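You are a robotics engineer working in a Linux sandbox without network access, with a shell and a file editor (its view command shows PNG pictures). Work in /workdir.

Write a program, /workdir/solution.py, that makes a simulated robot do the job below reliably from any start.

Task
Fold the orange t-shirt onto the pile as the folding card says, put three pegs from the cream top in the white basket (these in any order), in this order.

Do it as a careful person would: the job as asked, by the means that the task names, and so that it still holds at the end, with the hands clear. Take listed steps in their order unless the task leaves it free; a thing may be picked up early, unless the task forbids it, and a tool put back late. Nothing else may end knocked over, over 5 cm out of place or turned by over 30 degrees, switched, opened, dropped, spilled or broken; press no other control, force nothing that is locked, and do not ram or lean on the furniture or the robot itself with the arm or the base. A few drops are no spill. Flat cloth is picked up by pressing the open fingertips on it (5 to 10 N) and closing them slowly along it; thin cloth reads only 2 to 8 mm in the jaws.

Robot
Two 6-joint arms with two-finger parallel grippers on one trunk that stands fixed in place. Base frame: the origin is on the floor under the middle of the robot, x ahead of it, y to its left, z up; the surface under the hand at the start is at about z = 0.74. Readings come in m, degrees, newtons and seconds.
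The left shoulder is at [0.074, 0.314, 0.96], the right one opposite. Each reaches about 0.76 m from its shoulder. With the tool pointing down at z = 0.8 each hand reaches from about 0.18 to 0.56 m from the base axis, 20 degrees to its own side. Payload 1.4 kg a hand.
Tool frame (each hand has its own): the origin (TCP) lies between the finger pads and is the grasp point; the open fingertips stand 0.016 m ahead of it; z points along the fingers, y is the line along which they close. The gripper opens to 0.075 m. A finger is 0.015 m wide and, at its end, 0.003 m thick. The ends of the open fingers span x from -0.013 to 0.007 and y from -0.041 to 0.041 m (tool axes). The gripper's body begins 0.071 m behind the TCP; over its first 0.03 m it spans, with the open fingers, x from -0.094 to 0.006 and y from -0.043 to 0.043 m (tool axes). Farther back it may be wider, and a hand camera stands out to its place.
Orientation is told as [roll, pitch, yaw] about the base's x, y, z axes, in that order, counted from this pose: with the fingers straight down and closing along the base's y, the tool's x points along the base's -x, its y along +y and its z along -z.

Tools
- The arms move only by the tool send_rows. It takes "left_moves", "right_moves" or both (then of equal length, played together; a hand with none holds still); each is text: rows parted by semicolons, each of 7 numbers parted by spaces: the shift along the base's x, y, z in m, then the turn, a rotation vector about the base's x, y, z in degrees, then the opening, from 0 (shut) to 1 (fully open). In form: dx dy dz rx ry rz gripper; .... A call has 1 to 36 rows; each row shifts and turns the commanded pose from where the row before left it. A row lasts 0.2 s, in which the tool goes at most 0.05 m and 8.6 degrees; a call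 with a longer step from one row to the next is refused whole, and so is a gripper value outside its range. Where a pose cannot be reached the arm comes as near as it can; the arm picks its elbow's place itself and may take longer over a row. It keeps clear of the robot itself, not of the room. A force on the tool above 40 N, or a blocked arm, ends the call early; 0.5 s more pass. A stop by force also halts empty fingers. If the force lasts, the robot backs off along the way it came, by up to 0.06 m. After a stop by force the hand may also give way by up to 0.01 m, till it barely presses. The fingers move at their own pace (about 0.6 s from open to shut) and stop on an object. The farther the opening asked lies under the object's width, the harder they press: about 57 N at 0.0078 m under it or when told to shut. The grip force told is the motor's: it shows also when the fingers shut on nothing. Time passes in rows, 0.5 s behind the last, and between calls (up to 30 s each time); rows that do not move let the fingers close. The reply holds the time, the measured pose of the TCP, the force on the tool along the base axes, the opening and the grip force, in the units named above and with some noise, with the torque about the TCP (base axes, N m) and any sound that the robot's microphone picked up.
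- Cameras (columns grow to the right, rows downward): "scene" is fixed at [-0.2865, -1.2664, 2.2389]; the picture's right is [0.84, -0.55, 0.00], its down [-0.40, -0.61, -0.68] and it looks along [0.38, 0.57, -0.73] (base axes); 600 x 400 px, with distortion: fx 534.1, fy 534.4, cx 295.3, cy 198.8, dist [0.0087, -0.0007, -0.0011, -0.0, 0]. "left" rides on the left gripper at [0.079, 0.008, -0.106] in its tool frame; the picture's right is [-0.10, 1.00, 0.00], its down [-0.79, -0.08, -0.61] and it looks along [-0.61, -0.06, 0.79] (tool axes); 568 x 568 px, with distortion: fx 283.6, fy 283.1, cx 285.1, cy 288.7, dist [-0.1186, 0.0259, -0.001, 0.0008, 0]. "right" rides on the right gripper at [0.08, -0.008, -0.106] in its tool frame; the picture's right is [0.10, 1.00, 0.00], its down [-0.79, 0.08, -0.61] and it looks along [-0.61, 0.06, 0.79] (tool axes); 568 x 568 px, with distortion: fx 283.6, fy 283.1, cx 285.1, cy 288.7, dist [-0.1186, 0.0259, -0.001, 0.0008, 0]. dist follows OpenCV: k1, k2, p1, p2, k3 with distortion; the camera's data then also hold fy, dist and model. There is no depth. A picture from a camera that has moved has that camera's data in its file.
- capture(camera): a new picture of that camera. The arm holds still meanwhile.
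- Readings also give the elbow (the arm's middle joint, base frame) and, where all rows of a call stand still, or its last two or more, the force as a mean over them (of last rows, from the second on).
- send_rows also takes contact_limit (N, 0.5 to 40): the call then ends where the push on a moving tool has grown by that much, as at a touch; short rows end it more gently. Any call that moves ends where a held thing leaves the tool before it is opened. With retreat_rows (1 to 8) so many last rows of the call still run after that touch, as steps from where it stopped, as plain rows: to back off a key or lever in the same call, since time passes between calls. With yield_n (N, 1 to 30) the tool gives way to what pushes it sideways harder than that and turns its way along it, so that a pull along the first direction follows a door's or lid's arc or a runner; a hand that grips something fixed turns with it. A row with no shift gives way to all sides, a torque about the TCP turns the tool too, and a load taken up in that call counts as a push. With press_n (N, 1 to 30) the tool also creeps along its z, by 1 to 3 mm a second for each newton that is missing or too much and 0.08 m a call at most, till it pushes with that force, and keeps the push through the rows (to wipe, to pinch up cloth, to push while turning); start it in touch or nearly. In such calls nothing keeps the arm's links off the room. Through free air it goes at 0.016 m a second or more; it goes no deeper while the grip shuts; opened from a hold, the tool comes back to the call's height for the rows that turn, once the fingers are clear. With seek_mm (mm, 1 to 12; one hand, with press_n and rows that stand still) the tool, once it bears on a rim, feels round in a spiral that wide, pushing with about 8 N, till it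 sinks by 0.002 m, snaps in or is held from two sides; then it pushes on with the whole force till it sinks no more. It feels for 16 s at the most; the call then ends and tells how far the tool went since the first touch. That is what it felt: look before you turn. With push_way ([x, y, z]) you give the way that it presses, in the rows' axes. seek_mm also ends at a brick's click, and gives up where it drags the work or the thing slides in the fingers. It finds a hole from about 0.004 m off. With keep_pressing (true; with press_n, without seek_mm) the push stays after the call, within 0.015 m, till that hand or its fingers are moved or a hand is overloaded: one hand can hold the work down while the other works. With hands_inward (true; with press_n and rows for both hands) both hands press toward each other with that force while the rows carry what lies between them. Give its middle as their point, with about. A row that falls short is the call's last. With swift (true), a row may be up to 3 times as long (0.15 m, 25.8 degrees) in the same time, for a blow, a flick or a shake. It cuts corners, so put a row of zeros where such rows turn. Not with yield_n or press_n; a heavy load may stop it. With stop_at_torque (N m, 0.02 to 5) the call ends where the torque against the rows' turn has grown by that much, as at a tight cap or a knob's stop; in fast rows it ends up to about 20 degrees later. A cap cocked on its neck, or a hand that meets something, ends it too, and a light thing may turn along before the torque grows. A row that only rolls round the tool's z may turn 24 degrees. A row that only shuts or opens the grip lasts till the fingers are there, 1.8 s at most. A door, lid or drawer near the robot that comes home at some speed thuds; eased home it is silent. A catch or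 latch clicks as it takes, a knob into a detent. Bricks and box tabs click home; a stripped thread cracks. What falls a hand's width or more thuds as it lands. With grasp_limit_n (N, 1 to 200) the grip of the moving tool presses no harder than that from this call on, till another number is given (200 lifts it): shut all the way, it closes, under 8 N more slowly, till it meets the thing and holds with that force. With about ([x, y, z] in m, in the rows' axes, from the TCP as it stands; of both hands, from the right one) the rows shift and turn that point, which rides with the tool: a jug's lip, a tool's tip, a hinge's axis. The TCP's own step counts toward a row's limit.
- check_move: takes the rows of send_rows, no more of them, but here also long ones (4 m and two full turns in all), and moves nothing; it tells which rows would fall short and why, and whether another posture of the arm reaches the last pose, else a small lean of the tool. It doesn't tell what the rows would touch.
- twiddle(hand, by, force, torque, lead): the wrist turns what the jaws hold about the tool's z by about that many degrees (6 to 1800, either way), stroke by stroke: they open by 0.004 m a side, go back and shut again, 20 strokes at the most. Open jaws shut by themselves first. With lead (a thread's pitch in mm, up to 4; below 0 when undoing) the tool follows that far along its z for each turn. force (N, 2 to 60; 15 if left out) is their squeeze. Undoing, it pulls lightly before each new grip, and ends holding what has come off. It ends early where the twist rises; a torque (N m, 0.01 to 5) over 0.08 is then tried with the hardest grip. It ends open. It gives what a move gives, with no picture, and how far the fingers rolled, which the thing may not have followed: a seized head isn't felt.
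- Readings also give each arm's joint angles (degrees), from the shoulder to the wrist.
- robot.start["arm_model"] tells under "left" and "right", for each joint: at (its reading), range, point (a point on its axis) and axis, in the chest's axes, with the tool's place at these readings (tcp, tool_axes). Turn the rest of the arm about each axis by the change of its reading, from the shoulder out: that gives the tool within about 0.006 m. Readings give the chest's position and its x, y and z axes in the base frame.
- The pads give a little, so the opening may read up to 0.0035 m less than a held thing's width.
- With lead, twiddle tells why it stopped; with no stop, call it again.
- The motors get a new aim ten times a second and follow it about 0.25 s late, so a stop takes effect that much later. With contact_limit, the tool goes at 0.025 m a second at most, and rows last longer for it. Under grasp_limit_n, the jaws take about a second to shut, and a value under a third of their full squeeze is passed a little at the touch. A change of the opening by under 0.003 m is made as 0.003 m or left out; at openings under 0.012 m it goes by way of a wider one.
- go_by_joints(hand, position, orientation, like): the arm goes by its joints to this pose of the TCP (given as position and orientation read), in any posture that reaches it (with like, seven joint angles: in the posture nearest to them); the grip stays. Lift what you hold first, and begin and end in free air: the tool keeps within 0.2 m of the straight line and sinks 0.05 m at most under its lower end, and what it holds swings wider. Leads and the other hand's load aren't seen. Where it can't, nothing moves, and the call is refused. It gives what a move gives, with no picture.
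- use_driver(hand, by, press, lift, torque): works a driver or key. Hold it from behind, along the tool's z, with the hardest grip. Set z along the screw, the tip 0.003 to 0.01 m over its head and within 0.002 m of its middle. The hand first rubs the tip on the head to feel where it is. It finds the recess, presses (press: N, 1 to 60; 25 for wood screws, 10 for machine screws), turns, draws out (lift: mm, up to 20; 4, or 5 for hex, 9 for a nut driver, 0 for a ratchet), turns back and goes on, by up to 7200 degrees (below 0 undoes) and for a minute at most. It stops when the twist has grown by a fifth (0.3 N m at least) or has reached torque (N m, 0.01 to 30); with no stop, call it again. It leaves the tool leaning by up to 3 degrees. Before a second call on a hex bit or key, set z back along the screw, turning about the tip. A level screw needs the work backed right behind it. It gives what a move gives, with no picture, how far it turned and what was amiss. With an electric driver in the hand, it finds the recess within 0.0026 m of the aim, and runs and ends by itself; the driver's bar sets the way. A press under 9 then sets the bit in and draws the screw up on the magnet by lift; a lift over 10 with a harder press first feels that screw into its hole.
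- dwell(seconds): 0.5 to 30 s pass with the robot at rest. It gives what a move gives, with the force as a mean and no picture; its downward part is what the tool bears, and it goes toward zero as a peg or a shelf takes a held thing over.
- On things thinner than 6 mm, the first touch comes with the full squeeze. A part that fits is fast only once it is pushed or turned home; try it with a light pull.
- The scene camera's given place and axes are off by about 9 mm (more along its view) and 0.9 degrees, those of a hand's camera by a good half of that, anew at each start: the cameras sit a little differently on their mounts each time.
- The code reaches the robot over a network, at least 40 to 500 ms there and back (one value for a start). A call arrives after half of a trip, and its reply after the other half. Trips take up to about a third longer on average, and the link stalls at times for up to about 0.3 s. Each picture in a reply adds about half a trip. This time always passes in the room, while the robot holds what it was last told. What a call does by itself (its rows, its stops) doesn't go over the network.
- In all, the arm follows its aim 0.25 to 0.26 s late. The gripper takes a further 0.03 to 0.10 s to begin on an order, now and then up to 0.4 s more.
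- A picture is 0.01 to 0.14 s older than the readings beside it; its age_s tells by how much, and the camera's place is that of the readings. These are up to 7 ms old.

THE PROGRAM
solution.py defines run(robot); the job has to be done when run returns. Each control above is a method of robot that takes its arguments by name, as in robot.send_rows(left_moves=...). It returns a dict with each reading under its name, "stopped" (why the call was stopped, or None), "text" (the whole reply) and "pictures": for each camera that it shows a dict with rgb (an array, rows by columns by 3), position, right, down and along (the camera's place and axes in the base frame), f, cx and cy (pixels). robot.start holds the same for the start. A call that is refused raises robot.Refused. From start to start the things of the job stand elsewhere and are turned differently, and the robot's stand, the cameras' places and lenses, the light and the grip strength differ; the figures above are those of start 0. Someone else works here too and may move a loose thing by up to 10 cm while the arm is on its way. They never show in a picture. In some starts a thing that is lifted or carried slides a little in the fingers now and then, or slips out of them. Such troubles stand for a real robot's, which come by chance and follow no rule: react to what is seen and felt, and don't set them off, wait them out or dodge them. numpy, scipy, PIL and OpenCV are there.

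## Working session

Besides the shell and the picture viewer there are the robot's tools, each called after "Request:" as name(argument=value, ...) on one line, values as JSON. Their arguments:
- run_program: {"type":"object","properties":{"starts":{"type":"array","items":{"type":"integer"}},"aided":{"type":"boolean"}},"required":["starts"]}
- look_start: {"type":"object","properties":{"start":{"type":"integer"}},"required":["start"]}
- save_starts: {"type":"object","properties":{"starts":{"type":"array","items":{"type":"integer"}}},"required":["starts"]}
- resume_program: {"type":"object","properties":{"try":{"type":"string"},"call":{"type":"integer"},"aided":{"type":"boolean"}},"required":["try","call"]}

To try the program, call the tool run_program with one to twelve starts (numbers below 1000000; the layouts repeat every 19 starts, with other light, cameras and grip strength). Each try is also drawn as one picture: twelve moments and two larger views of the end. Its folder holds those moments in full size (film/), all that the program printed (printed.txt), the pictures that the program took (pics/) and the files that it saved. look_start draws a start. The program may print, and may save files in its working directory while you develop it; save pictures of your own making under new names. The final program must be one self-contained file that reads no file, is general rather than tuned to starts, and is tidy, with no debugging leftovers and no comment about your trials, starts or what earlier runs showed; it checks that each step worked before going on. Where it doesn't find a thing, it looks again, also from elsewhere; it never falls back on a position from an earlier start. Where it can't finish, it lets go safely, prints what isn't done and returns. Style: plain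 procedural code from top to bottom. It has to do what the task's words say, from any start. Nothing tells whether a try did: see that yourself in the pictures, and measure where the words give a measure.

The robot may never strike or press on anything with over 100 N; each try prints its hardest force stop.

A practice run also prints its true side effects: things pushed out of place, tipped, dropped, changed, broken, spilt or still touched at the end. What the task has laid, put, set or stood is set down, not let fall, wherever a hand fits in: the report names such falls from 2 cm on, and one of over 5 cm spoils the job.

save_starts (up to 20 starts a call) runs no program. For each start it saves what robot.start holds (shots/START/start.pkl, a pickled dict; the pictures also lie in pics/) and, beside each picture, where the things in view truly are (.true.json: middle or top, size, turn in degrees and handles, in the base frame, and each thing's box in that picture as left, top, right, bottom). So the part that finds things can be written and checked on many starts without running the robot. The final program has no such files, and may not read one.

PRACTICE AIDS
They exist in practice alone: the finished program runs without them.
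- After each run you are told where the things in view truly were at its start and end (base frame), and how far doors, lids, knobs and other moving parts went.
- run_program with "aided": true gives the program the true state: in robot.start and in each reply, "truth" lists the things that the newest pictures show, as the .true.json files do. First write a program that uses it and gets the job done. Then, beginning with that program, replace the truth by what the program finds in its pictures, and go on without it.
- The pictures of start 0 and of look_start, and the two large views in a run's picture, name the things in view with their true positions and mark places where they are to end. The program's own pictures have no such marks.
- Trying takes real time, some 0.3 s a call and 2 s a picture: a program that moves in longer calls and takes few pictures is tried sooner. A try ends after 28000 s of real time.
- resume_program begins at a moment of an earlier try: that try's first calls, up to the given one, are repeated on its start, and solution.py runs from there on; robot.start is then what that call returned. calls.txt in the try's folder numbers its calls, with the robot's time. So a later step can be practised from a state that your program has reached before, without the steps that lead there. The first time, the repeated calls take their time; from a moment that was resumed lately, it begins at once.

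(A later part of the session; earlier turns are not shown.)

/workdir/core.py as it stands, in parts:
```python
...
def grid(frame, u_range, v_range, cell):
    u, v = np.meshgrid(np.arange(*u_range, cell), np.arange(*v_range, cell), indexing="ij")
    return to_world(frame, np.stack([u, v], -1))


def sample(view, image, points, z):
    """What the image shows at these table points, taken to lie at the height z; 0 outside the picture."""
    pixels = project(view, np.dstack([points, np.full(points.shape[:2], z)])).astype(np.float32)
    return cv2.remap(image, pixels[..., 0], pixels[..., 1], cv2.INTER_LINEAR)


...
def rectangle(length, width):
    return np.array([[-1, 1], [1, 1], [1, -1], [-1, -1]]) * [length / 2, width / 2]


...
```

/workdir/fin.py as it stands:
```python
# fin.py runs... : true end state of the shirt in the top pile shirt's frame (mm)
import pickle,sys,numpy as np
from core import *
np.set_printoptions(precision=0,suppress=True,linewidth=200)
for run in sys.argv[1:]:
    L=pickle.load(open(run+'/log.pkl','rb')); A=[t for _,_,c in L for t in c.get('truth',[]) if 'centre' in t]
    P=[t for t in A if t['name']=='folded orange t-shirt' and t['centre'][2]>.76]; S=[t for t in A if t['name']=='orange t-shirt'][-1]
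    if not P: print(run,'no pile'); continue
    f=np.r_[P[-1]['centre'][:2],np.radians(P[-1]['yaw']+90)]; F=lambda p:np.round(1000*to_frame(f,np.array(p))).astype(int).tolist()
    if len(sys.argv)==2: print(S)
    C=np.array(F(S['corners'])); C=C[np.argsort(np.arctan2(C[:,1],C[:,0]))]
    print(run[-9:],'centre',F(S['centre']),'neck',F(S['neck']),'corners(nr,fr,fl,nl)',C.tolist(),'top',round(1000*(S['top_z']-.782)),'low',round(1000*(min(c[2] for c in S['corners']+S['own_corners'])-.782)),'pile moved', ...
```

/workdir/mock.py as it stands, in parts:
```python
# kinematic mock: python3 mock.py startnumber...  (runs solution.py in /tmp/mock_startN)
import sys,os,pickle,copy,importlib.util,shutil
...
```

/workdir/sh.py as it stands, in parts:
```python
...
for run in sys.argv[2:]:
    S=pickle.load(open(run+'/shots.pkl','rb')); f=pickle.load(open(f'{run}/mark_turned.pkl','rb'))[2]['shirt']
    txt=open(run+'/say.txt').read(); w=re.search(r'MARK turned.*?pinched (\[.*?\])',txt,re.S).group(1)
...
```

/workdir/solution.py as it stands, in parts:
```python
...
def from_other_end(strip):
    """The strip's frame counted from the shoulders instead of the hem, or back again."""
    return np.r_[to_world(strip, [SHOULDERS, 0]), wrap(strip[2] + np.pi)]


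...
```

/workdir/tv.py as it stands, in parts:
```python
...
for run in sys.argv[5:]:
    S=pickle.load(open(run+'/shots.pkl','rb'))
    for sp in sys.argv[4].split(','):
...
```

```bash
cd /workdir; for f in core consts cloth see fold half xfer pegs exp dev; do cp $f.py old/${f}_021.py; done; python3 fin.py runs/021_*; python3 tw.py runs/021_*; for r in runs/021_*; do echo $r; grep -E '^(WIDTH|TURNED|pinched|PACKET|PILE|tow lean|SQUARE|unfolded . [0-9][0-9]|TROUBLE)' $r/say.txt | cut -c1-210; done; python3 ctop.py v/a.png 8 0.0014 packet:right,staged:right,done,patted:right:0,patted:right:1,patted:right:2,patted:right:3,pile runs/021_*
```

```text
1_start43 centre [-6, 41] neck [99, 10] corners(nr,fr,fl,nl) [[72, -91], [112, 66], [-26, 194], [-133, 73]] top 29 low -40 pile moved [ 1. -2.] 1.0
1_start45 centre [8, 8] neck [119, -4] corners(nr,fr,fl,nl) [[-90, -75], [91, -94], [121, 87], [-75, 108]] top 37 low -1 pile moved [ 0. -1.] 0.0
1_start47 centre [4, 7] neck [120, -1] corners(nr,fr,fl,nl) [[-76, -96], [103, -94], [114, 101], [-95, 102]] top 39 low 2 pile moved [-1.  0.] -1.0
1_start48 centre [-3, -12] neck [116, -6] corners(nr,fr,fl,nl) [[-98, -110], [108, -103], [99, 94], [-106, 78]] top 34 low 4 pile moved [-2.  5.] 2.0
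1_start51 centre [-7, -2] neck [111, -19] corners(nr,fr,fl,nl) [[-77, -105], [99, -97], [81, 97], [-51, 156]] top 36 low -41 pile moved [0. 0.] 0.0
1_start54 centre [-9, -2] neck [101, -14] corners(nr,fr,fl,nl) [[-101, -92], [88, -90], [97, 89], [-113, 85]] top 34 low 0 pile moved [ 0. -1.] 0.0
021 43 COM [105  -3] neck [195 -16] corners [[6, -85], [208, -95], [214, 61], [6, 92]] ang [-100.    0.] tip [114. -64.] lean 0.46 bend -0.06 dist 0.50 final [1082.  895.]
021 45 COM [102   1] neck [212  15] corners [[10, -92], [211, -73], [196, 95], [2, 79]] ang [88. 47.] tip [115. -57.] lean 0.46 bend -0.03 dist 0.46 final [-103.  -82.]
021 47 COM [103  -3] neck [206 -23] corners [[5, -104], [204, -86], [214, 81], [6, 90]] ang [22. -5.] tip [116. -77.] lean 0.46 bend 0.05 dist 0.50 final [ 4. 95.]
021 48 COM [104  -1] neck [223  11] corners [[0, -93], [217, -86], [205, 101], [8, 90]] ang [ 43. -44.] tip [118. -73.] lean 0.46 bend -0.63 dist 0.58 final [55. 42.]
021 51 COM [98 -1] neck [229 -23] corners [[2, -93], [238, -77], [198, 84], [-3, 70]] ang [69. 31.] tip [111. -74.] lean 0.29 bend 0.08 dist 0.43 final [-161.  -97.]
021 54 COM [105  -3] neck [225 -10] corners [[1, -90], [223, -86], [213, 80], [6, 87]] ang [ -7. -28.] tip [116. -67.] lean 0.20 bend 0.56 dist 0.37 final [12. 68.]
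runs/021_start43
pinched [0.0032, 0.0035] [49.8, 5.7] l [ 6.3 -1.6 -1.2] rot [-1.4 -0.1  0.4] r [-3.9  0.3 -0.5] rot [ 1.8  0.8 -1. ]
pinched [0.0041, 0.002] [17.6, 46.7] l [0.8 1.6 0.3] rot [-0.6  0.8 -0.1] r [ 3.2  0.6 -0.7] rot [ 0.6  0.  -0.6]
WIDTH [0.1653 0.2008]
WIDTH [0.1675 0.1731]
TURNED [  6.3527 -49.2981 178.9777]
WIDTH [0.1772 0.1574]
TURNED [  9.3587 -31.9434  85.1262]
pinched [0.0026, 0.0029] [50.1, 50.9] l [ 0.3  2.3 -2.9] rot [-0.7  1.   0.1] r [ 3.1  0.1 -1.2] rot [-0.3  0.6 -0.1]
PACKET [ 0.3646 -0.1327  0.2966] [12.7005 -9.9421 61.4258] 177 [0.0967 0.0909] [0.0812 0.0867] 12
PACKET [ 0.2516 -0.1496  0.1881] [1.8116 2.0132 8.5107] 245 [0.0944 0.0885] [0.0899 0.089 ] 11
PILE [ 0.4524 -0.6147  0.2063] [ 4.8107 -0.9653 26.6513] 123 [4.5615 8.686  0.437 ] 0.80662835 6 [-0.0236  0.0651]
tow lean 0.5
pinched [0.0041] [49.9] r [-3.4  3.4 -0.5] rot [-1.6  1.1 -0.2]
pinched [0.0041] [49.7] r [-1.3  5.2 -0.9] rot [-1.9  1.3 -0.1]
pinched [0.0041] [49.7] r [-4.6  7.  -0.6] rot [-0.7  1.6 -0.3]
SQUARE 33 [-0.1785 -5.0948] 253.47323800279153 true ([-6.0, 42.0], 1032, 844, 'top', 27) pile [ -3.6038 -10.7066   2.8702]
SQUARE 26 [-4.3446 -3.7676] 203.33729167104144 true ([-6.0, 41.0], 1096, 914, 'top', 28) pile [ -3.6038 -10.7066   2.8702]
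SQUARE 22 [-4.4593 -2.7968] 166.84632522060573 true ([-6.0, 41.0], 1085, 899, 'top', 29) pile [ -3.6038 -10.7066   2.8702]
SQUARE 20 [-3.8319 -1.5516] 155.26328584122982 true ([-6.0, 41.0], 1082, 895, 'top', 29) pile [ -3.6038 -10.7066   2.8702]
TROUBLE the fingers missed a peg Traceback (most recent call last):
TROUBLE the fingers missed a peg Traceback (most recent call last):
TROUBLE the fingers missed a peg Traceback (most recent call last):
TROUBLE the fingers missed a peg Traceback (most recent call last):
TROUBLE the fingers missed a peg Traceback (most recent call last):
TROUBLE the fingers missed a peg Traceback (most recent call last):
TROUBLE the fingers missed a peg Traceback (most recent call last):
runs/021_start45
pinched [0.003, 0.002] [53.2, 56.4] l [ 6.4 -2.2 -2. ] rot [-1.5  0.1  0.1] r [-2.2 -0.4  0.4] rot [-1.4 -0.  -0.1]
pinched [0.0027, 0.0023] [55.8, 56.1] l [-5.3  4.1 -2. ] rot [0.1 1.3 0.1] r [-5.2  0.  -1.8] rot [-0.9  1.3 -0.2]
WIDTH [0.1675 0.1917]
WIDTH [0.1716 0.1533]
TURNED [ 12.3073 -53.758  271.7952]
WIDTH [0.1731 0.1524]
TURNED [  7.9321 -31.9887 138.0457]
pinched [0.0042, 0.0033] [51.5, 56.1] l [ 4.8  6.2 -1.8] rot [-1.9  1.3  0.1] r [5.  0.5 0.2] rot [ 0.2  0.3 -0.5]
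PACKET [ 0.4062 -0.1616  0.2128] [ 11.9125   4.8182 -75.2281] 202 [0.0936 0.0949] [0.0912 0.064 ] 9
PACKET [ 0.3534 -0.1496  0.143 ] [  2.8408   4.577  -39.2238] 178 [0.087  0.0983] [0.0926 0.0667] 9
PILE [ 0.5463 -0.5831  0.1633] [  2.2089   3.1314 -18.9491] 133 [6.0378 6.0877 5.6697] 0.8379383 6 [-0.0256  0.0651]
tow lean 0.5
pinched [0.0042] [56.4] r [-2.4  4.  -0. ] rot [-1.3  0.8 -0. ]
pinched [0.0042] [47.8] r [-3.2  6.1 -0.6] rot [-1.6  1.2  0.2]
pinched [0.004] [50.5] r [-3.6  4.  -1.1] rot [-1.4  1.4 -0.2]
SQUARE 29 [22.1209 -0.6914] -74.00704270094555 true ([10.0, 8.0], -115, -87, 'top', 38) pile [ -6.0547  -7.0875 -21.0579]
SQUARE 16 [12.0549 -0.1217] -36.011064777631745 true ([8.0, 8.0], -106, -87, 'top', 37) pile [ -6.0547  -7.0875 -21.0579]
SQUARE 15 [13.1221 -0.5643] -16.59991031651989 true ([8.0, 8.0], -104, -82, 'top', 37) pile [ -6.0547  -7.0875 -21.0579]
SQUARE 11 [10.2382  0.4635] -4.190440144654528 true ([8.0, 8.0], -103, -82, 'top', 37) pile [ -6.0547  -7.0875 -21.0579]
runs/021_start47
pinched [0.0022, 0.002] [57.4, 46.5] l [5.5 1.7 0.5] rot [-1.2  0.5  0.4] r [-4.2  0.5 -0.7] rot [ 1.2  0.7 -0.6]
pinched [0.0017, 0.002] [53.3, 59.8] l [-4.1  3.9 -2.2] rot [0.3 1.  0.3] r [5.3 0.2 0.1] rot [ 0.6 -0.2 -0.2]
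WIDTH [0.1868 0.1917]
WIDTH [0.1947 0.1586]
TURNED [  7.3974 -60.3299 255.8982]
WIDTH [0.2108 0.1372]
TURNED [  7.8491 -36.7641 152.0539]
pinched [0.0017, 0.0] [58.4, 32.0] l [-15.2   1.7  -2.4] rot [ 2.1  1.  -0.1] r [-13.9  -3.2  -3.6] rot [-3.2  0.3  1.3]
pinched [0.0042, 0.0022] [46.4, 50.0] l [ 7.   3.1 -0.8] rot [-2.1  0.5  1.1] r [ 4.4  1.  -2.6] rot [ 0.2  0.3 -0.8]
PACKET [ 0.3619 -0.1551  0.3031] [13.3394  1.2807  1.0934] 189 [0.0919 0.1028] [0.1137 0.089 ] 11
PACKET [ 0.3534 -0.1334 -0.0548] [-5.6694 -5.7945 54.7621] 189 [0.094  0.1071] [0.1063 0.0886] 12
PILE [ 0.429  -0.6334 -0.0546] [12.198  -6.477  54.9616] 94 [ 3.3411  8.563  26.8406] 0.7699498 6 [0.0043 0.0652]
tow lean 0.5
pinched [0.0045] [46.2] r [-0.5  5.8 -2. ] rot [-1.7  0.9 -0.2]
pinched [0.0045] [60.1] r [-1.7  4.3 -2.1] rot [-1.7  1.4 -0. ]
SQUARE 24 [16.6983 -1.0654] 74.38603705150862 true ([5.0, 7.0], -3, 87, 'top', 36) pile [ -3.3411  -8.563  -24.2867]
SQUARE 17 [10.3051  1.8009] 67.39151919988733 true ([4.0, 7.0], 9, 95, 'top', 38) pile [ -4.3411  -8.5689 -41.74  ]
SQUARE 15 [8.7404 2.7095] 69.39203873580065 true ([4.0, 7.0], 9, 95, 'top', 39) pile [ -4.3411  -8.5689 -41.74  ]
SQUARE 16 [8.639  2.7284] 71.89982330404561 true ([4.0, 7.0], 4, 95, 'top', 39) pile [ -4.3411  -8.5689 -41.74  ]
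runs/021_start48
pinched [0.0027, 0.0024] [49.9, 49.9] l [2.1 0.6 0.1] rot [-0.4 -0.4  0.1] r [ 5.6 -0.6 -0.2] rot [-1.7 -0.1  0.2]
pinched [0.0019, 0.003] [50.3, 49.8] l [-12.2  -0.9  -3.2] rot [ 1.5  1.3 -1.7] r [-11.8   0.5  -0.9] rot [ 2.1  0.  -0.1]
WIDTH [0.1806 0.1962]
WIDTH [0.1832 0.1894]
TURNED [  4.7807  21.4868 -97.9435]
pinched [0.0027, 0.0038] [49.5, 49.9] l [ 2.8 -2.6 -0.1] rot [-0.9  0.5 -0.1] r [8.6 0.  1.2] rot [ 2.4 -0.2 -0.9]
PACKET [ 0.3569 -0.0961 -0.2419] [ 1.1635 -9.6359  6.0407] 271 [0.0918 0.0936] [0.0982 0.0901] 12
PACKET [ 0.2528 -0.0889 -0.1389] [2.0773 0.9142 6.4243] 226 [0.0864 0.0899] [0.0942 0.0908] 12
PILE [ 0.4588 -0.6105  0.467 ] [18.2004  2.2627 12.3099] 99 [-1.9559  1.4047  2.0618] 0.81254953 6 [-0.0177  0.0655]
tow lean 0.5
pinched [0.0065] [37.8] r [1.5 4.4 0.5] rot [-1.3  1.1 -0.1]
SQUARE 24 [  4.1045 -23.5092] 1.1941227395042553 true ([-2.0, -16.0], 23, 23, 'top', 34) pile [ 3.9781 -3.3823  4.7852]
SQUARE 17 [  2.8942 -12.0476] 47.047933529318186 true ([-2.0, -12.0], 50, 42, 'top', 34) pile [-0.0997  3.5727 22.2385]
SQUARE 16 [  2.8335 -10.8277] 47.877958465138036 true ([-2.0, -12.0], 50, 42, 'top', 34) pile [-0.0997  3.5727 22.2385]
SQUARE 16 [ 3.4459 -9.8903] 54.78950341019523 true ([-3.0, -12.0], 55, 42, 'top', 34) pile [-0.0997  3.5727 22.2385]
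runs/021_start51
pinched [0.0028, 0.0025] [48.4, 48.5] l [-1.1  3.2 -1.6] rot [-0.8 -1.  -0.8] r [ 6.2  0.3 -0.8] rot [-1.  -0.   0.6]
pinched [0.0017, 0.0031] [55.8, 59.8] l [-10.4  -0.6  -1.4] rot [ 1.5  0.9 -0.8] r [0.9 2.  0.6] rot [ 0.  -0.4 -0.7]
WIDTH [0.1603 0.1804]
WIDTH [0.1636 0.172 ]
TURNED [ -7.0158  18.7826 -98.9754]
pinched [0.0, 0.0028] [38.6, 60.3] l [-6.8 -0.1 -2. ] rot [-2.3  1.9 -0.1] r [-1.9  2.4 -0.2] rot [-3.2  0.9 -0.1]
pinched [0.0031] [60.1] l [-2.9 -1.4 -1.6] rot [-3.4  1.6  0. ]
PACKET [ 0.335  -0.1083  0.0626] [-3.1896 18.794  11.5379] 199 [0.0883 0.1276] [0.0961 0.0928] 10
PACKET [ 0.3801 -0.1106  0.0238] [ 3.106   0.0166 16.8946] 187 [0.0902 0.1264] [0.0955 0.0932] 11
PILE [ 0.472  -0.5427 -0.0523] [ 1.5584 -2.0887 40.8312] 97 [ -2.9548   1.7057 -13.5442] 0.76477885 6 [-0.0319  0.065 ]
tow lean 0.32
pinched [0.0036] [56.0] r [-2.2  3.8  0.5] rot [-4.6  1.   0.1]
pinched [0.0039] [60.1] r [-2.1  5.1  1.6] rot [-4.4  0.9  0.1]
pinched [0.0053] [55.7] r [-4.2  1.7  0.2] rot [-3.   1.2 -0. ]
SQUARE 21 [-1.1009 -5.6802] 142.31832155667675 true ([-8.0, -1.0], -156, -97, 'top', 36) pile [ 2.9684 -2.7056 -5.5746]
SQUARE 24 [ 0.8303 -7.3564] 156.4691954844222 true ([-7.0, -1.0], -158, -93, 'top', 36) pile [ 2.9684 -2.7056 -5.5746]
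SQUARE 20 [ 1.7686 -5.0071] 142.35958303602067 true ([-7.0, -2.0], -161, -97, 'top', 36) pile [ 2.9548 -1.7057 -5.5746]
SQUARE 18 [ 1.3949 -4.2843] 131.1029453139657 true ([-7.0, -2.0], -161, -97, 'top', 36) pile [ 2.9548 -1.7057 -5.5746]
runs/021_start54
pinched [0.0027, 0.0024] [58.3, 57.5] l [ 4.   1.  -0.1] rot [-1.1  0.4  0.1] r [ 2.6  0.  -1. ] rot [0.4 0.1 0.1]
pinched [0.0032, 0.0015] [50.5, 57.5] l [-3.   0.1 -1.2] rot [ 0.5 -0.   0.3] r [-1.9 -0.4 -0.3] rot [ 1.  -0.1 -1.2]
WIDTH [0.1762 0.1734]
WIDTH [0.171  0.1712]
TURNED [  5.6761 -13.9801  57.5071]
pinched [0.0034, 0.0032] [57.8, 57.8] l [ 3.9  3.4 -0.1] rot [-1.5  0.2 -0. ] r [9.3 2.8 0.1] rot [ 1.8  0.2 -1.9]
PACKET [ 0.3931 -0.1267  0.338 ] [  7.4797  -7.5577 -19.5187] 208 [0.0934 0.0934] [0.0861 0.0769] 12
PACKET [ 0.4226 -0.0995  0.1726] [-5.5293  3.684  -5.7448] 176 [0.0916 0.0857] [0.0884 0.0851] 11
PILE [ 0.4872 -0.4903 -0.4032] [-1.7308 -2.9224 18.39  ] 91 [  5.8551  12.3939 -22.9451] 0.77260333 6 [-0.0511  0.064 ]
tow lean 0.2
pinched [0.0053] [52.3] r [2.  5.  2.2] rot [-1.9 -0.4 -0.4]
SQUARE 20 [ -3.1748 -10.959 ] 89.46167317341158 true ([-10.0, -2.0], 19, 80, 'top', 35) pile [ -5.8514 -13.3938  -7.74  ]
SQUARE 18 [-3.2238 -9.3624] 82.36807578421046 true ([-10.0, -2.0], 16, 75, 'top', 35) pile [ -5.8514 -13.3938  -7.74  ]
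SQUARE 16 [-3.2869 -8.7363] 70.86270356697905 true ([-10.0, -2.0], 15, 69, 'top', 35) pile [ -5.8514 -13.3938  -7.74  ]
SQUARE 16 [-3.1994 -8.9912] 63.72189758413438 true ([-9.0, -2.0], 12, 68, 'top', 34) pile [ -5.8514 -13.3938  -7.74  ]
```

View /workdir/v/a.png

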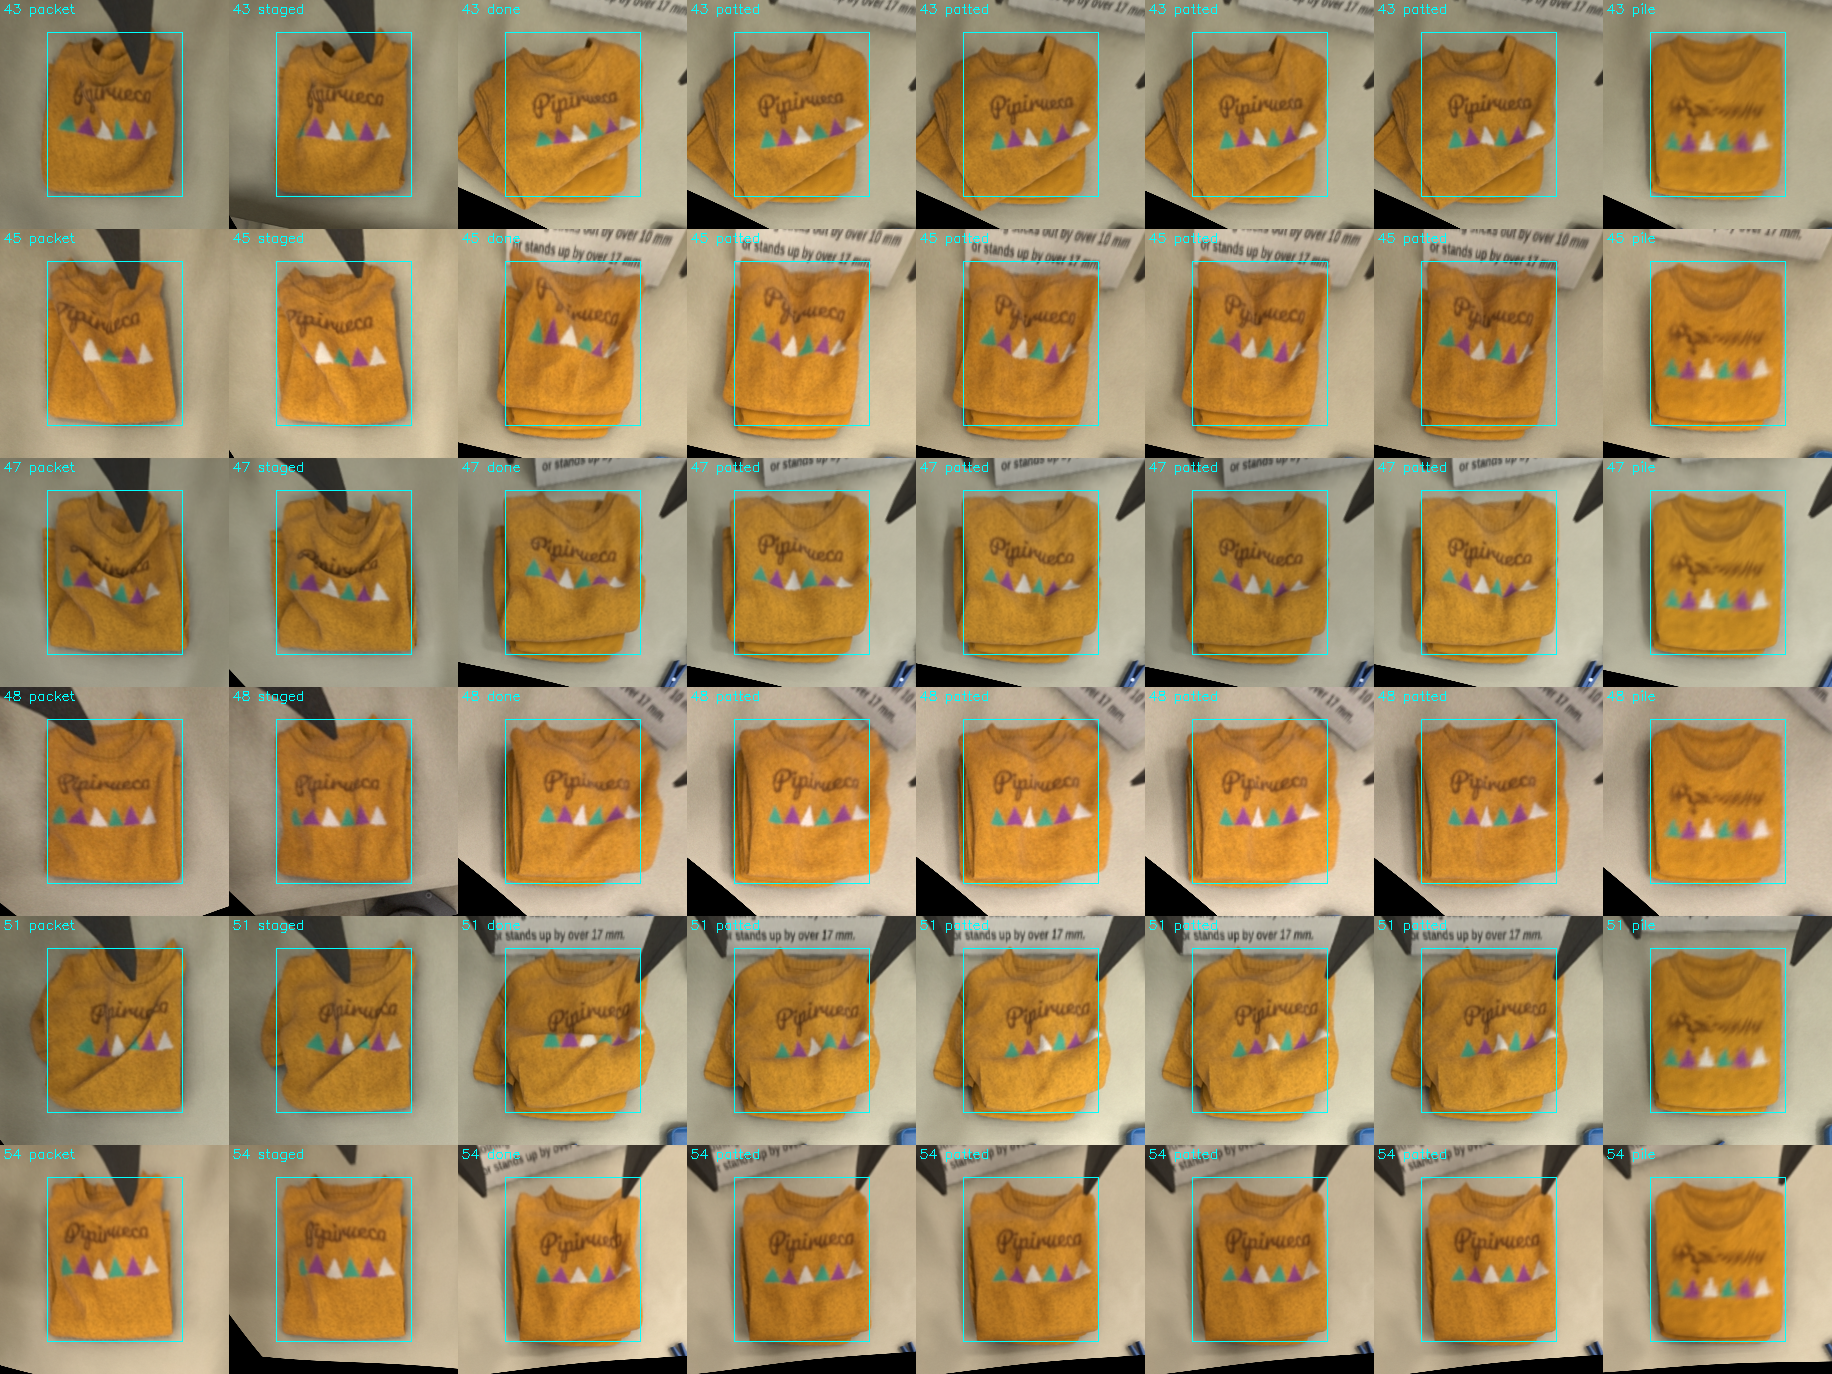

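```bash
cd /workdir && cat tv.py; cat > tv2.py <<'E'
# tv2.py out runs : far view, then each turned overview (both cameras blended side by side) in the strip's frame
import sys,pickle,os,importlib.util
from core import *
spec=importlib.util.spec_from_file_location('sol','solution.py'); M=importlib.util.module_from_spec(spec); spec.loader.exec_module(M); M.say=lambda *a:None
cell=.0014;T=[]
for run in sys.argv[2:]:
    S=pickle.load(open(run+'/shots.pkl','rb')); row=[]
    ff=M.from_other_end(pickle.load(open(run+'/mark_far.pkl','rb'))[2]['shirt']); ft=pickle.load(open(run+'/mark_turned.pkl','rb'))[2]['shirt']
    V=[(v,ff,'far') for t,v in S if t=='far'][-2:]+[(v,ft,'turned') for t,v in S if t=='turned']
    for v,f,t in V[:6]:
        G=grid(f,(-.04,.48),(-.17,.17),cell); im=np.ascontiguousarray(sample(v,v['rgb'],G,.746)[::-1,::-1])
        n,m=im.shape[:2]; cv2.rectangle(im,(int(m/2-.0945/cell),int(.05/cell)),(int(m/2+.0945/cell),int(.48/cell)),(0,255,255),1)
        cv2.putText(im,run.split('start')[-1]+' '+t+' '+v['name'],(3,13),0,0.45,(0,255,255),1); row.append(im)
    while len(row)<6: row.append(row[0]*0)
    T.append(np.hstack(row))
cv2.imwrite(sys.argv[1],np.vstack(T)[:,:,::-1])
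E
python3 tv2.py v/a.png runs/021_start43 runs/021_start45 runs/021_start47; python3 tv2.py v/b.png runs/021_start48 runs/021_start51 runs/021_start54; for r in runs/021_*; do echo $r; awk '/MARK far/,/MARK turned/' $r/say.txt | grep -vE '^  #' | cut -c1-200; done
```

```text
# tv.py out cols cell tag runs... : top views of both cameras in the frame of a mark (u up), with the STRIP outline
import sys,pickle,os
from core import *
out,nc,cell=sys.argv[1],int(sys.argv[2]),float(sys.argv[3]);T=[]
U=eval(os.environ.get('U','(-0.04,0.47)'));V=eval(os.environ.get('V','(-0.13,0.13)'));Z=float(os.environ.get('Z',.746))
for run in sys.argv[5:]:
    S=pickle.load(open(run+'/shots.pkl','rb'))
    for sp in sys.argv[4].split(','):
        tag,m=(sp.split(':')+[sp])[:2]
        try: f=pickle.load(open(f'{run}/mark_{m}.pkl','rb'))[2]['shirt']
        except FileNotFoundError: f=np.array([.25,0,0])
        G=grid(f,U,V,cell); best=np.full(G.shape[:2],-1e9); im=np.zeros(G.shape[:2]+(3,),np.uint8)
        for t,v in S:
            if t!=tag: continue
            c=sample(v,v['rgb'],G,Z); dark=cv2.dilate((c.max(-1)<70).astype(np.uint8),np.ones((9,9)))
            sc=-np.linalg.norm(G-v['place'][:2],axis=-1)-dark*5; k=sc>best; im[k]=c[k]; best[k]=sc[k]
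        P=lambda u,v:(int((v-V[0])/cell),int((u-U[0])/cell))
        cv2.rectangle(im,P(0,-.09),P(.4312 if m in('far','turned') else .22,.09),(0,255,255),1); cv2.line(im,P(U[0],0),P(U[1],0),(0,255,255),1)
        im=np.ascontiguousarray(im[::-1,::-1]); cv2.putText(im,run.split('start')[-1]+' '+tag,(3,13),0,0.45,(0,255,255),1); T.append(im)
while len(T)%nc: T.append(T[0]*0)
cv2.imwrite(out,np.vstack([np.hstack(T[i:i+nc]) for i in range(0,len(T),nc)])[:,:,::-1])
runs/021_start43
MARK far call 60
folding place 0.34900000000000003 [ 0.2424 -0.1148  0.15  ] [0.1342 0.14  ] (array([ 0.3   , -0.0275]), np.float64(0.6254874380318314))
above r [-0.8 -2.2 -1. ] rot [ 0.4  0.4 -0.2] l [-2.6 -0.7  2.2] rot [-0.1 -0.4  0.4]
down r [ 0.5 -0.8  0. ] rot [ 0.4  0.4 -0.3] l [ 2.7  1.9 -0.2] rot [-0.2 -0.7  0.6]
slid r [ 8.4 -3.4  2.1] rot [ 0.  -1.7 -0.9] l [-1.8  7.2  1.4] rot [ 0.9  1.2 -0.6]
slid r [4.1 1.9 2.4] rot [-0.5 -2.2 -0.4] l [ 6.2 -0.8  2.5] rot [-0.4  0.6 -0.4]
near 0.8394538 [-11.1161  20.916  174.5329]
WIDTH [0.1675 0.1731]
TURNED [  6.3527 -49.2981 178.9777]
above r [ 0.7 -1.1 -0.1] rot [ 0.4  0.2 -0.3] l [-1.4  2.1  4.1] rot [-0.2 -0.2  0.3]
down r [-0.8 -0.6  0.4] rot [ 0.4  0.4 -0.5] l [-2.3  1.7 -3.2] rot [-0.4  0.7  0.6]
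slid r [ 3.9 -4.9  1.9] rot [ 0.9 -0.3 -0.5] l [ 2.9 -1.4  1.9] rot [-0.4 -0.3 -0.9]
slid r [1.5 1.5 2.4] rot [ 0.9 -0.3  0.1] l [ 3.4 -2.2  2.1] rot [-0.5 -1.  -0.1]
near 0.7936963 [ -3.1161  20.916  174.5329]
WIDTH [0.1772 0.1574]
TURNED [  9.3587 -31.9434  85.1262]
MARK turned call 76
runs/021_start45
MARK far call 52
folding place 1.550763204896814 [ 0.2876 -0.1637  0.15  ] [0.1385 0.04  ] (array([ 0.26, -0.01]), np.float64(0.6521964772415115))
above r [-0.4  0.6  1. ] rot [ 0.6  0.4 -0.5] l [1.3 2.3 4.5] rot [ 0.1 -0.5 -0. ]
down r [ 0.5 -1.   0.1] rot [ 0.4  0.5 -0.5] l [-0.1  2.8 -2.5] rot [-0.6 -0.1  0.1]
slid r [ 8.6 -6.4  2.1] rot [ 0.1 -2.2 -0.6] l [-6.4  0.7 -0.2] rot [ 1.4  0.4 -0.3]
slid r [2.3 0.8 1.8] rot [-0.2 -2.4 -0.4] l [ 2.  -3.3  0.6] rot [ 0.6 -0.1  0.3]
near 0.78249884 [-23.778   65.0991 349.0659]
WIDTH [0.1716 0.1533]
TURNED [ 12.3073 -53.758  271.7952]
above r [-0.6  1.6  1.6] rot [ 0.2 -0.  -0.5] l [-1.5  2.8  1.4] rot [-0.1  0.5 -0. ]
down r [ 0.4 -0.1  0.5] rot [ 0.4  0.1 -0.6] l [-1.9  0.3 -4. ] rot [-0.1  1.   0.4]
slid r [ 9.3 -6.6  1.9] rot [ 0.6 -1.4 -1.2] l [-0.8  4.2  0. ] rot [ 0.1  1.7 -1.2]
slid r [-0.3  2.3  1.5] rot [ 0.6 -1.4 -0.3] l [ 2.   0.4 -0. ] rot [-0.1  0.8 -0.2]
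near 0.7978643 [ -8.3484  29.7727 174.5329]
WIDTH [0.1731 0.1524]
TURNED [  7.9321 -31.9887 138.0457]
MARK turned call 68
runs/021_start47
MARK far call 52
folding place 0.42900000000000005 [ 0.2424 -0.1503  0.15  ] [0.1426 0.14  ] (array([ 0.28  , -0.0188]), np.float64(0.6289474566986882))
above r [-0.9  0.   2.1] rot [-0.   0.3 -0.3] l [-1.5  2.   1.5] rot [-0.1 -0.4  0.2]
down r [0.1 0.5 0.1] rot [-0.   0.4 -0.6] l [-1.1  1.4 -0.1] rot [-0.8  0.   0.3]
slid r [ 9.9 -3.2  2. ] rot [-0.5 -1.5 -0.9] l [-0.8 -0.7  2. ] rot [ 0.3  0.8 -0.4]
slid r [4.6 1.2 2.1] rot [-1.  -2.1 -0.5] l [ 2.7 -0.4  2.3] rot [-0.2  0.5  0.4]
near 0.81599116 [-26.0597  50.3354 261.7994]
WIDTH [0.1947 0.1586]
TURNED [  7.3974 -60.3299 255.8982]
above r [-2.9  0.5 -0.4] rot [ 0.2  0.2 -0.4] l [-7.9  2.9 -3.3] rot [-0.   1.   0.3]
down r [-1.9 -0.4  0.3] rot [ 0.1  0.8 -0.1] l [ 2.4  0.6 -3.1] rot [-0.2  0.9  0.5]
slid r [ 5.3 -4.8  1.6] rot [ 0.6 -0.3 -0.4] l [1.1 3.  0.2] rot [ 0.5  1.7 -0.6]
slid r [2.7 1.5 1.9] rot [ 0.6 -0.7 -0. ] l [0.9 2.3 0.6] rot [ 0.3  1.7 -0.2]
near 0.77215326 [-19.1161  24.3354 174.5329]
WIDTH [0.2108 0.1372]
TURNED [  7.8491 -36.7641 152.0539]
MARK turned call 68
runs/021_start48
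MARK far call 52
folding place 0.964461104882166 [ 0.2511 -0.0827 -0.15  ] [0.1603 0.    ] (array([0.34 , 0.045]), np.float64(0.5741528082175625))
above l [1.2 1.7 2.9] rot [-0.1  0.5  0. ] r [-1.2  0.7  0.6] rot [0.2 0.1 0.2]
down l [-2.3  0.8 -0.9] rot [ 0.2  0.6 -0.1] r [ 0.1 -0.7 -0. ] rot [0.6 0.2 0.2]
slid l [5.4 2.4 2. ] rot [-0.3 -0.5  0. ] r [ -2.5 -10.9   3. ] rot [0.2 2.2 0.3]
slid l [ 4.  -1.2  2.5] rot [ 0.1 -1.  -0.7] r [5.4 1.3 4.2] rot [ 0.7  1.1 -0. ]
near 0.89921224 [  1.5291 -20.8623 -87.2665]
WIDTH [0.1832 0.1894]
TURNED [  4.7807  21.4868 -97.9435]
MARK turned call 60
runs/021_start51
MARK far call 52
folding place 0.5008474910792499 [ 0.2424 -0.1511  0.15  ] [ 0.1356 -0.04  ] (array([0.34 , 0.045]), np.float64(0.5671356291088545))
above l [0.7 0.4 1.9] rot [-0.3  0.5 -0. ] r [-2.7 -0.2  1.2] rot [0.2 0.1 0.1]
down l [-0.4 -0.8  0.2] rot [-0.1  0.4  0.1] r [-1.3 -0.7  0. ] rot [0.6 0.2 0.1]
slid l [5.4 3.3 3.3] rot [-0.2 -1.1  0.7] r [ 5.5 -8.5  3.9] rot [0.9 1.3 0.6]
slid l [0. 0. 0.] rot [0. 0. 0.] r [0. 0. 0.] rot [0. 0. 0.]
near 0.75352955 [ -8.007  -15.4584 -87.2665]
WIDTH [0.1636 0.172 ]
TURNED [ -7.0158  18.7826 -98.9754]
MARK turned call 61
runs/021_start54
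MARK far call 52
folding place 0.5939999999999999 [ 0.2835 -0.1412  0.3   ] [0.1438 0.04  ] (array([ 0.28  , -0.0188]), np.float64(0.6231028225479619))
above r [-1.3  1.4  1. ] rot [-0.1  0.4 -0.6] l [0.4 0.7 3. ] rot [ 0.1 -0.2  0.1]
down r [ 0.9 -0.1  0.7] rot [-0.2  0.3 -0.5] l [ 1.3 -0.3 -0.3] rot [ 0.1 -0.5  0.2]
slid r [14.5 -6.   2.8] rot [-0.4 -2.4 -0.3] l [-7.1  6.4  0.1] rot [ 1.5  1.5 -0.2]
slid r [2.6 2.7 2.7] rot [-0.8 -2.9 -0.6] l [ 5.2 -3.3  0.6] rot [ 0.1  0.6 -0. ]
near 0.8663775 [-2.6307 13.2856 87.2665]
WIDTH [0.171  0.1712]
TURNED [  5.6761 -13.9801  57.5071]
MARK turned call 60
```

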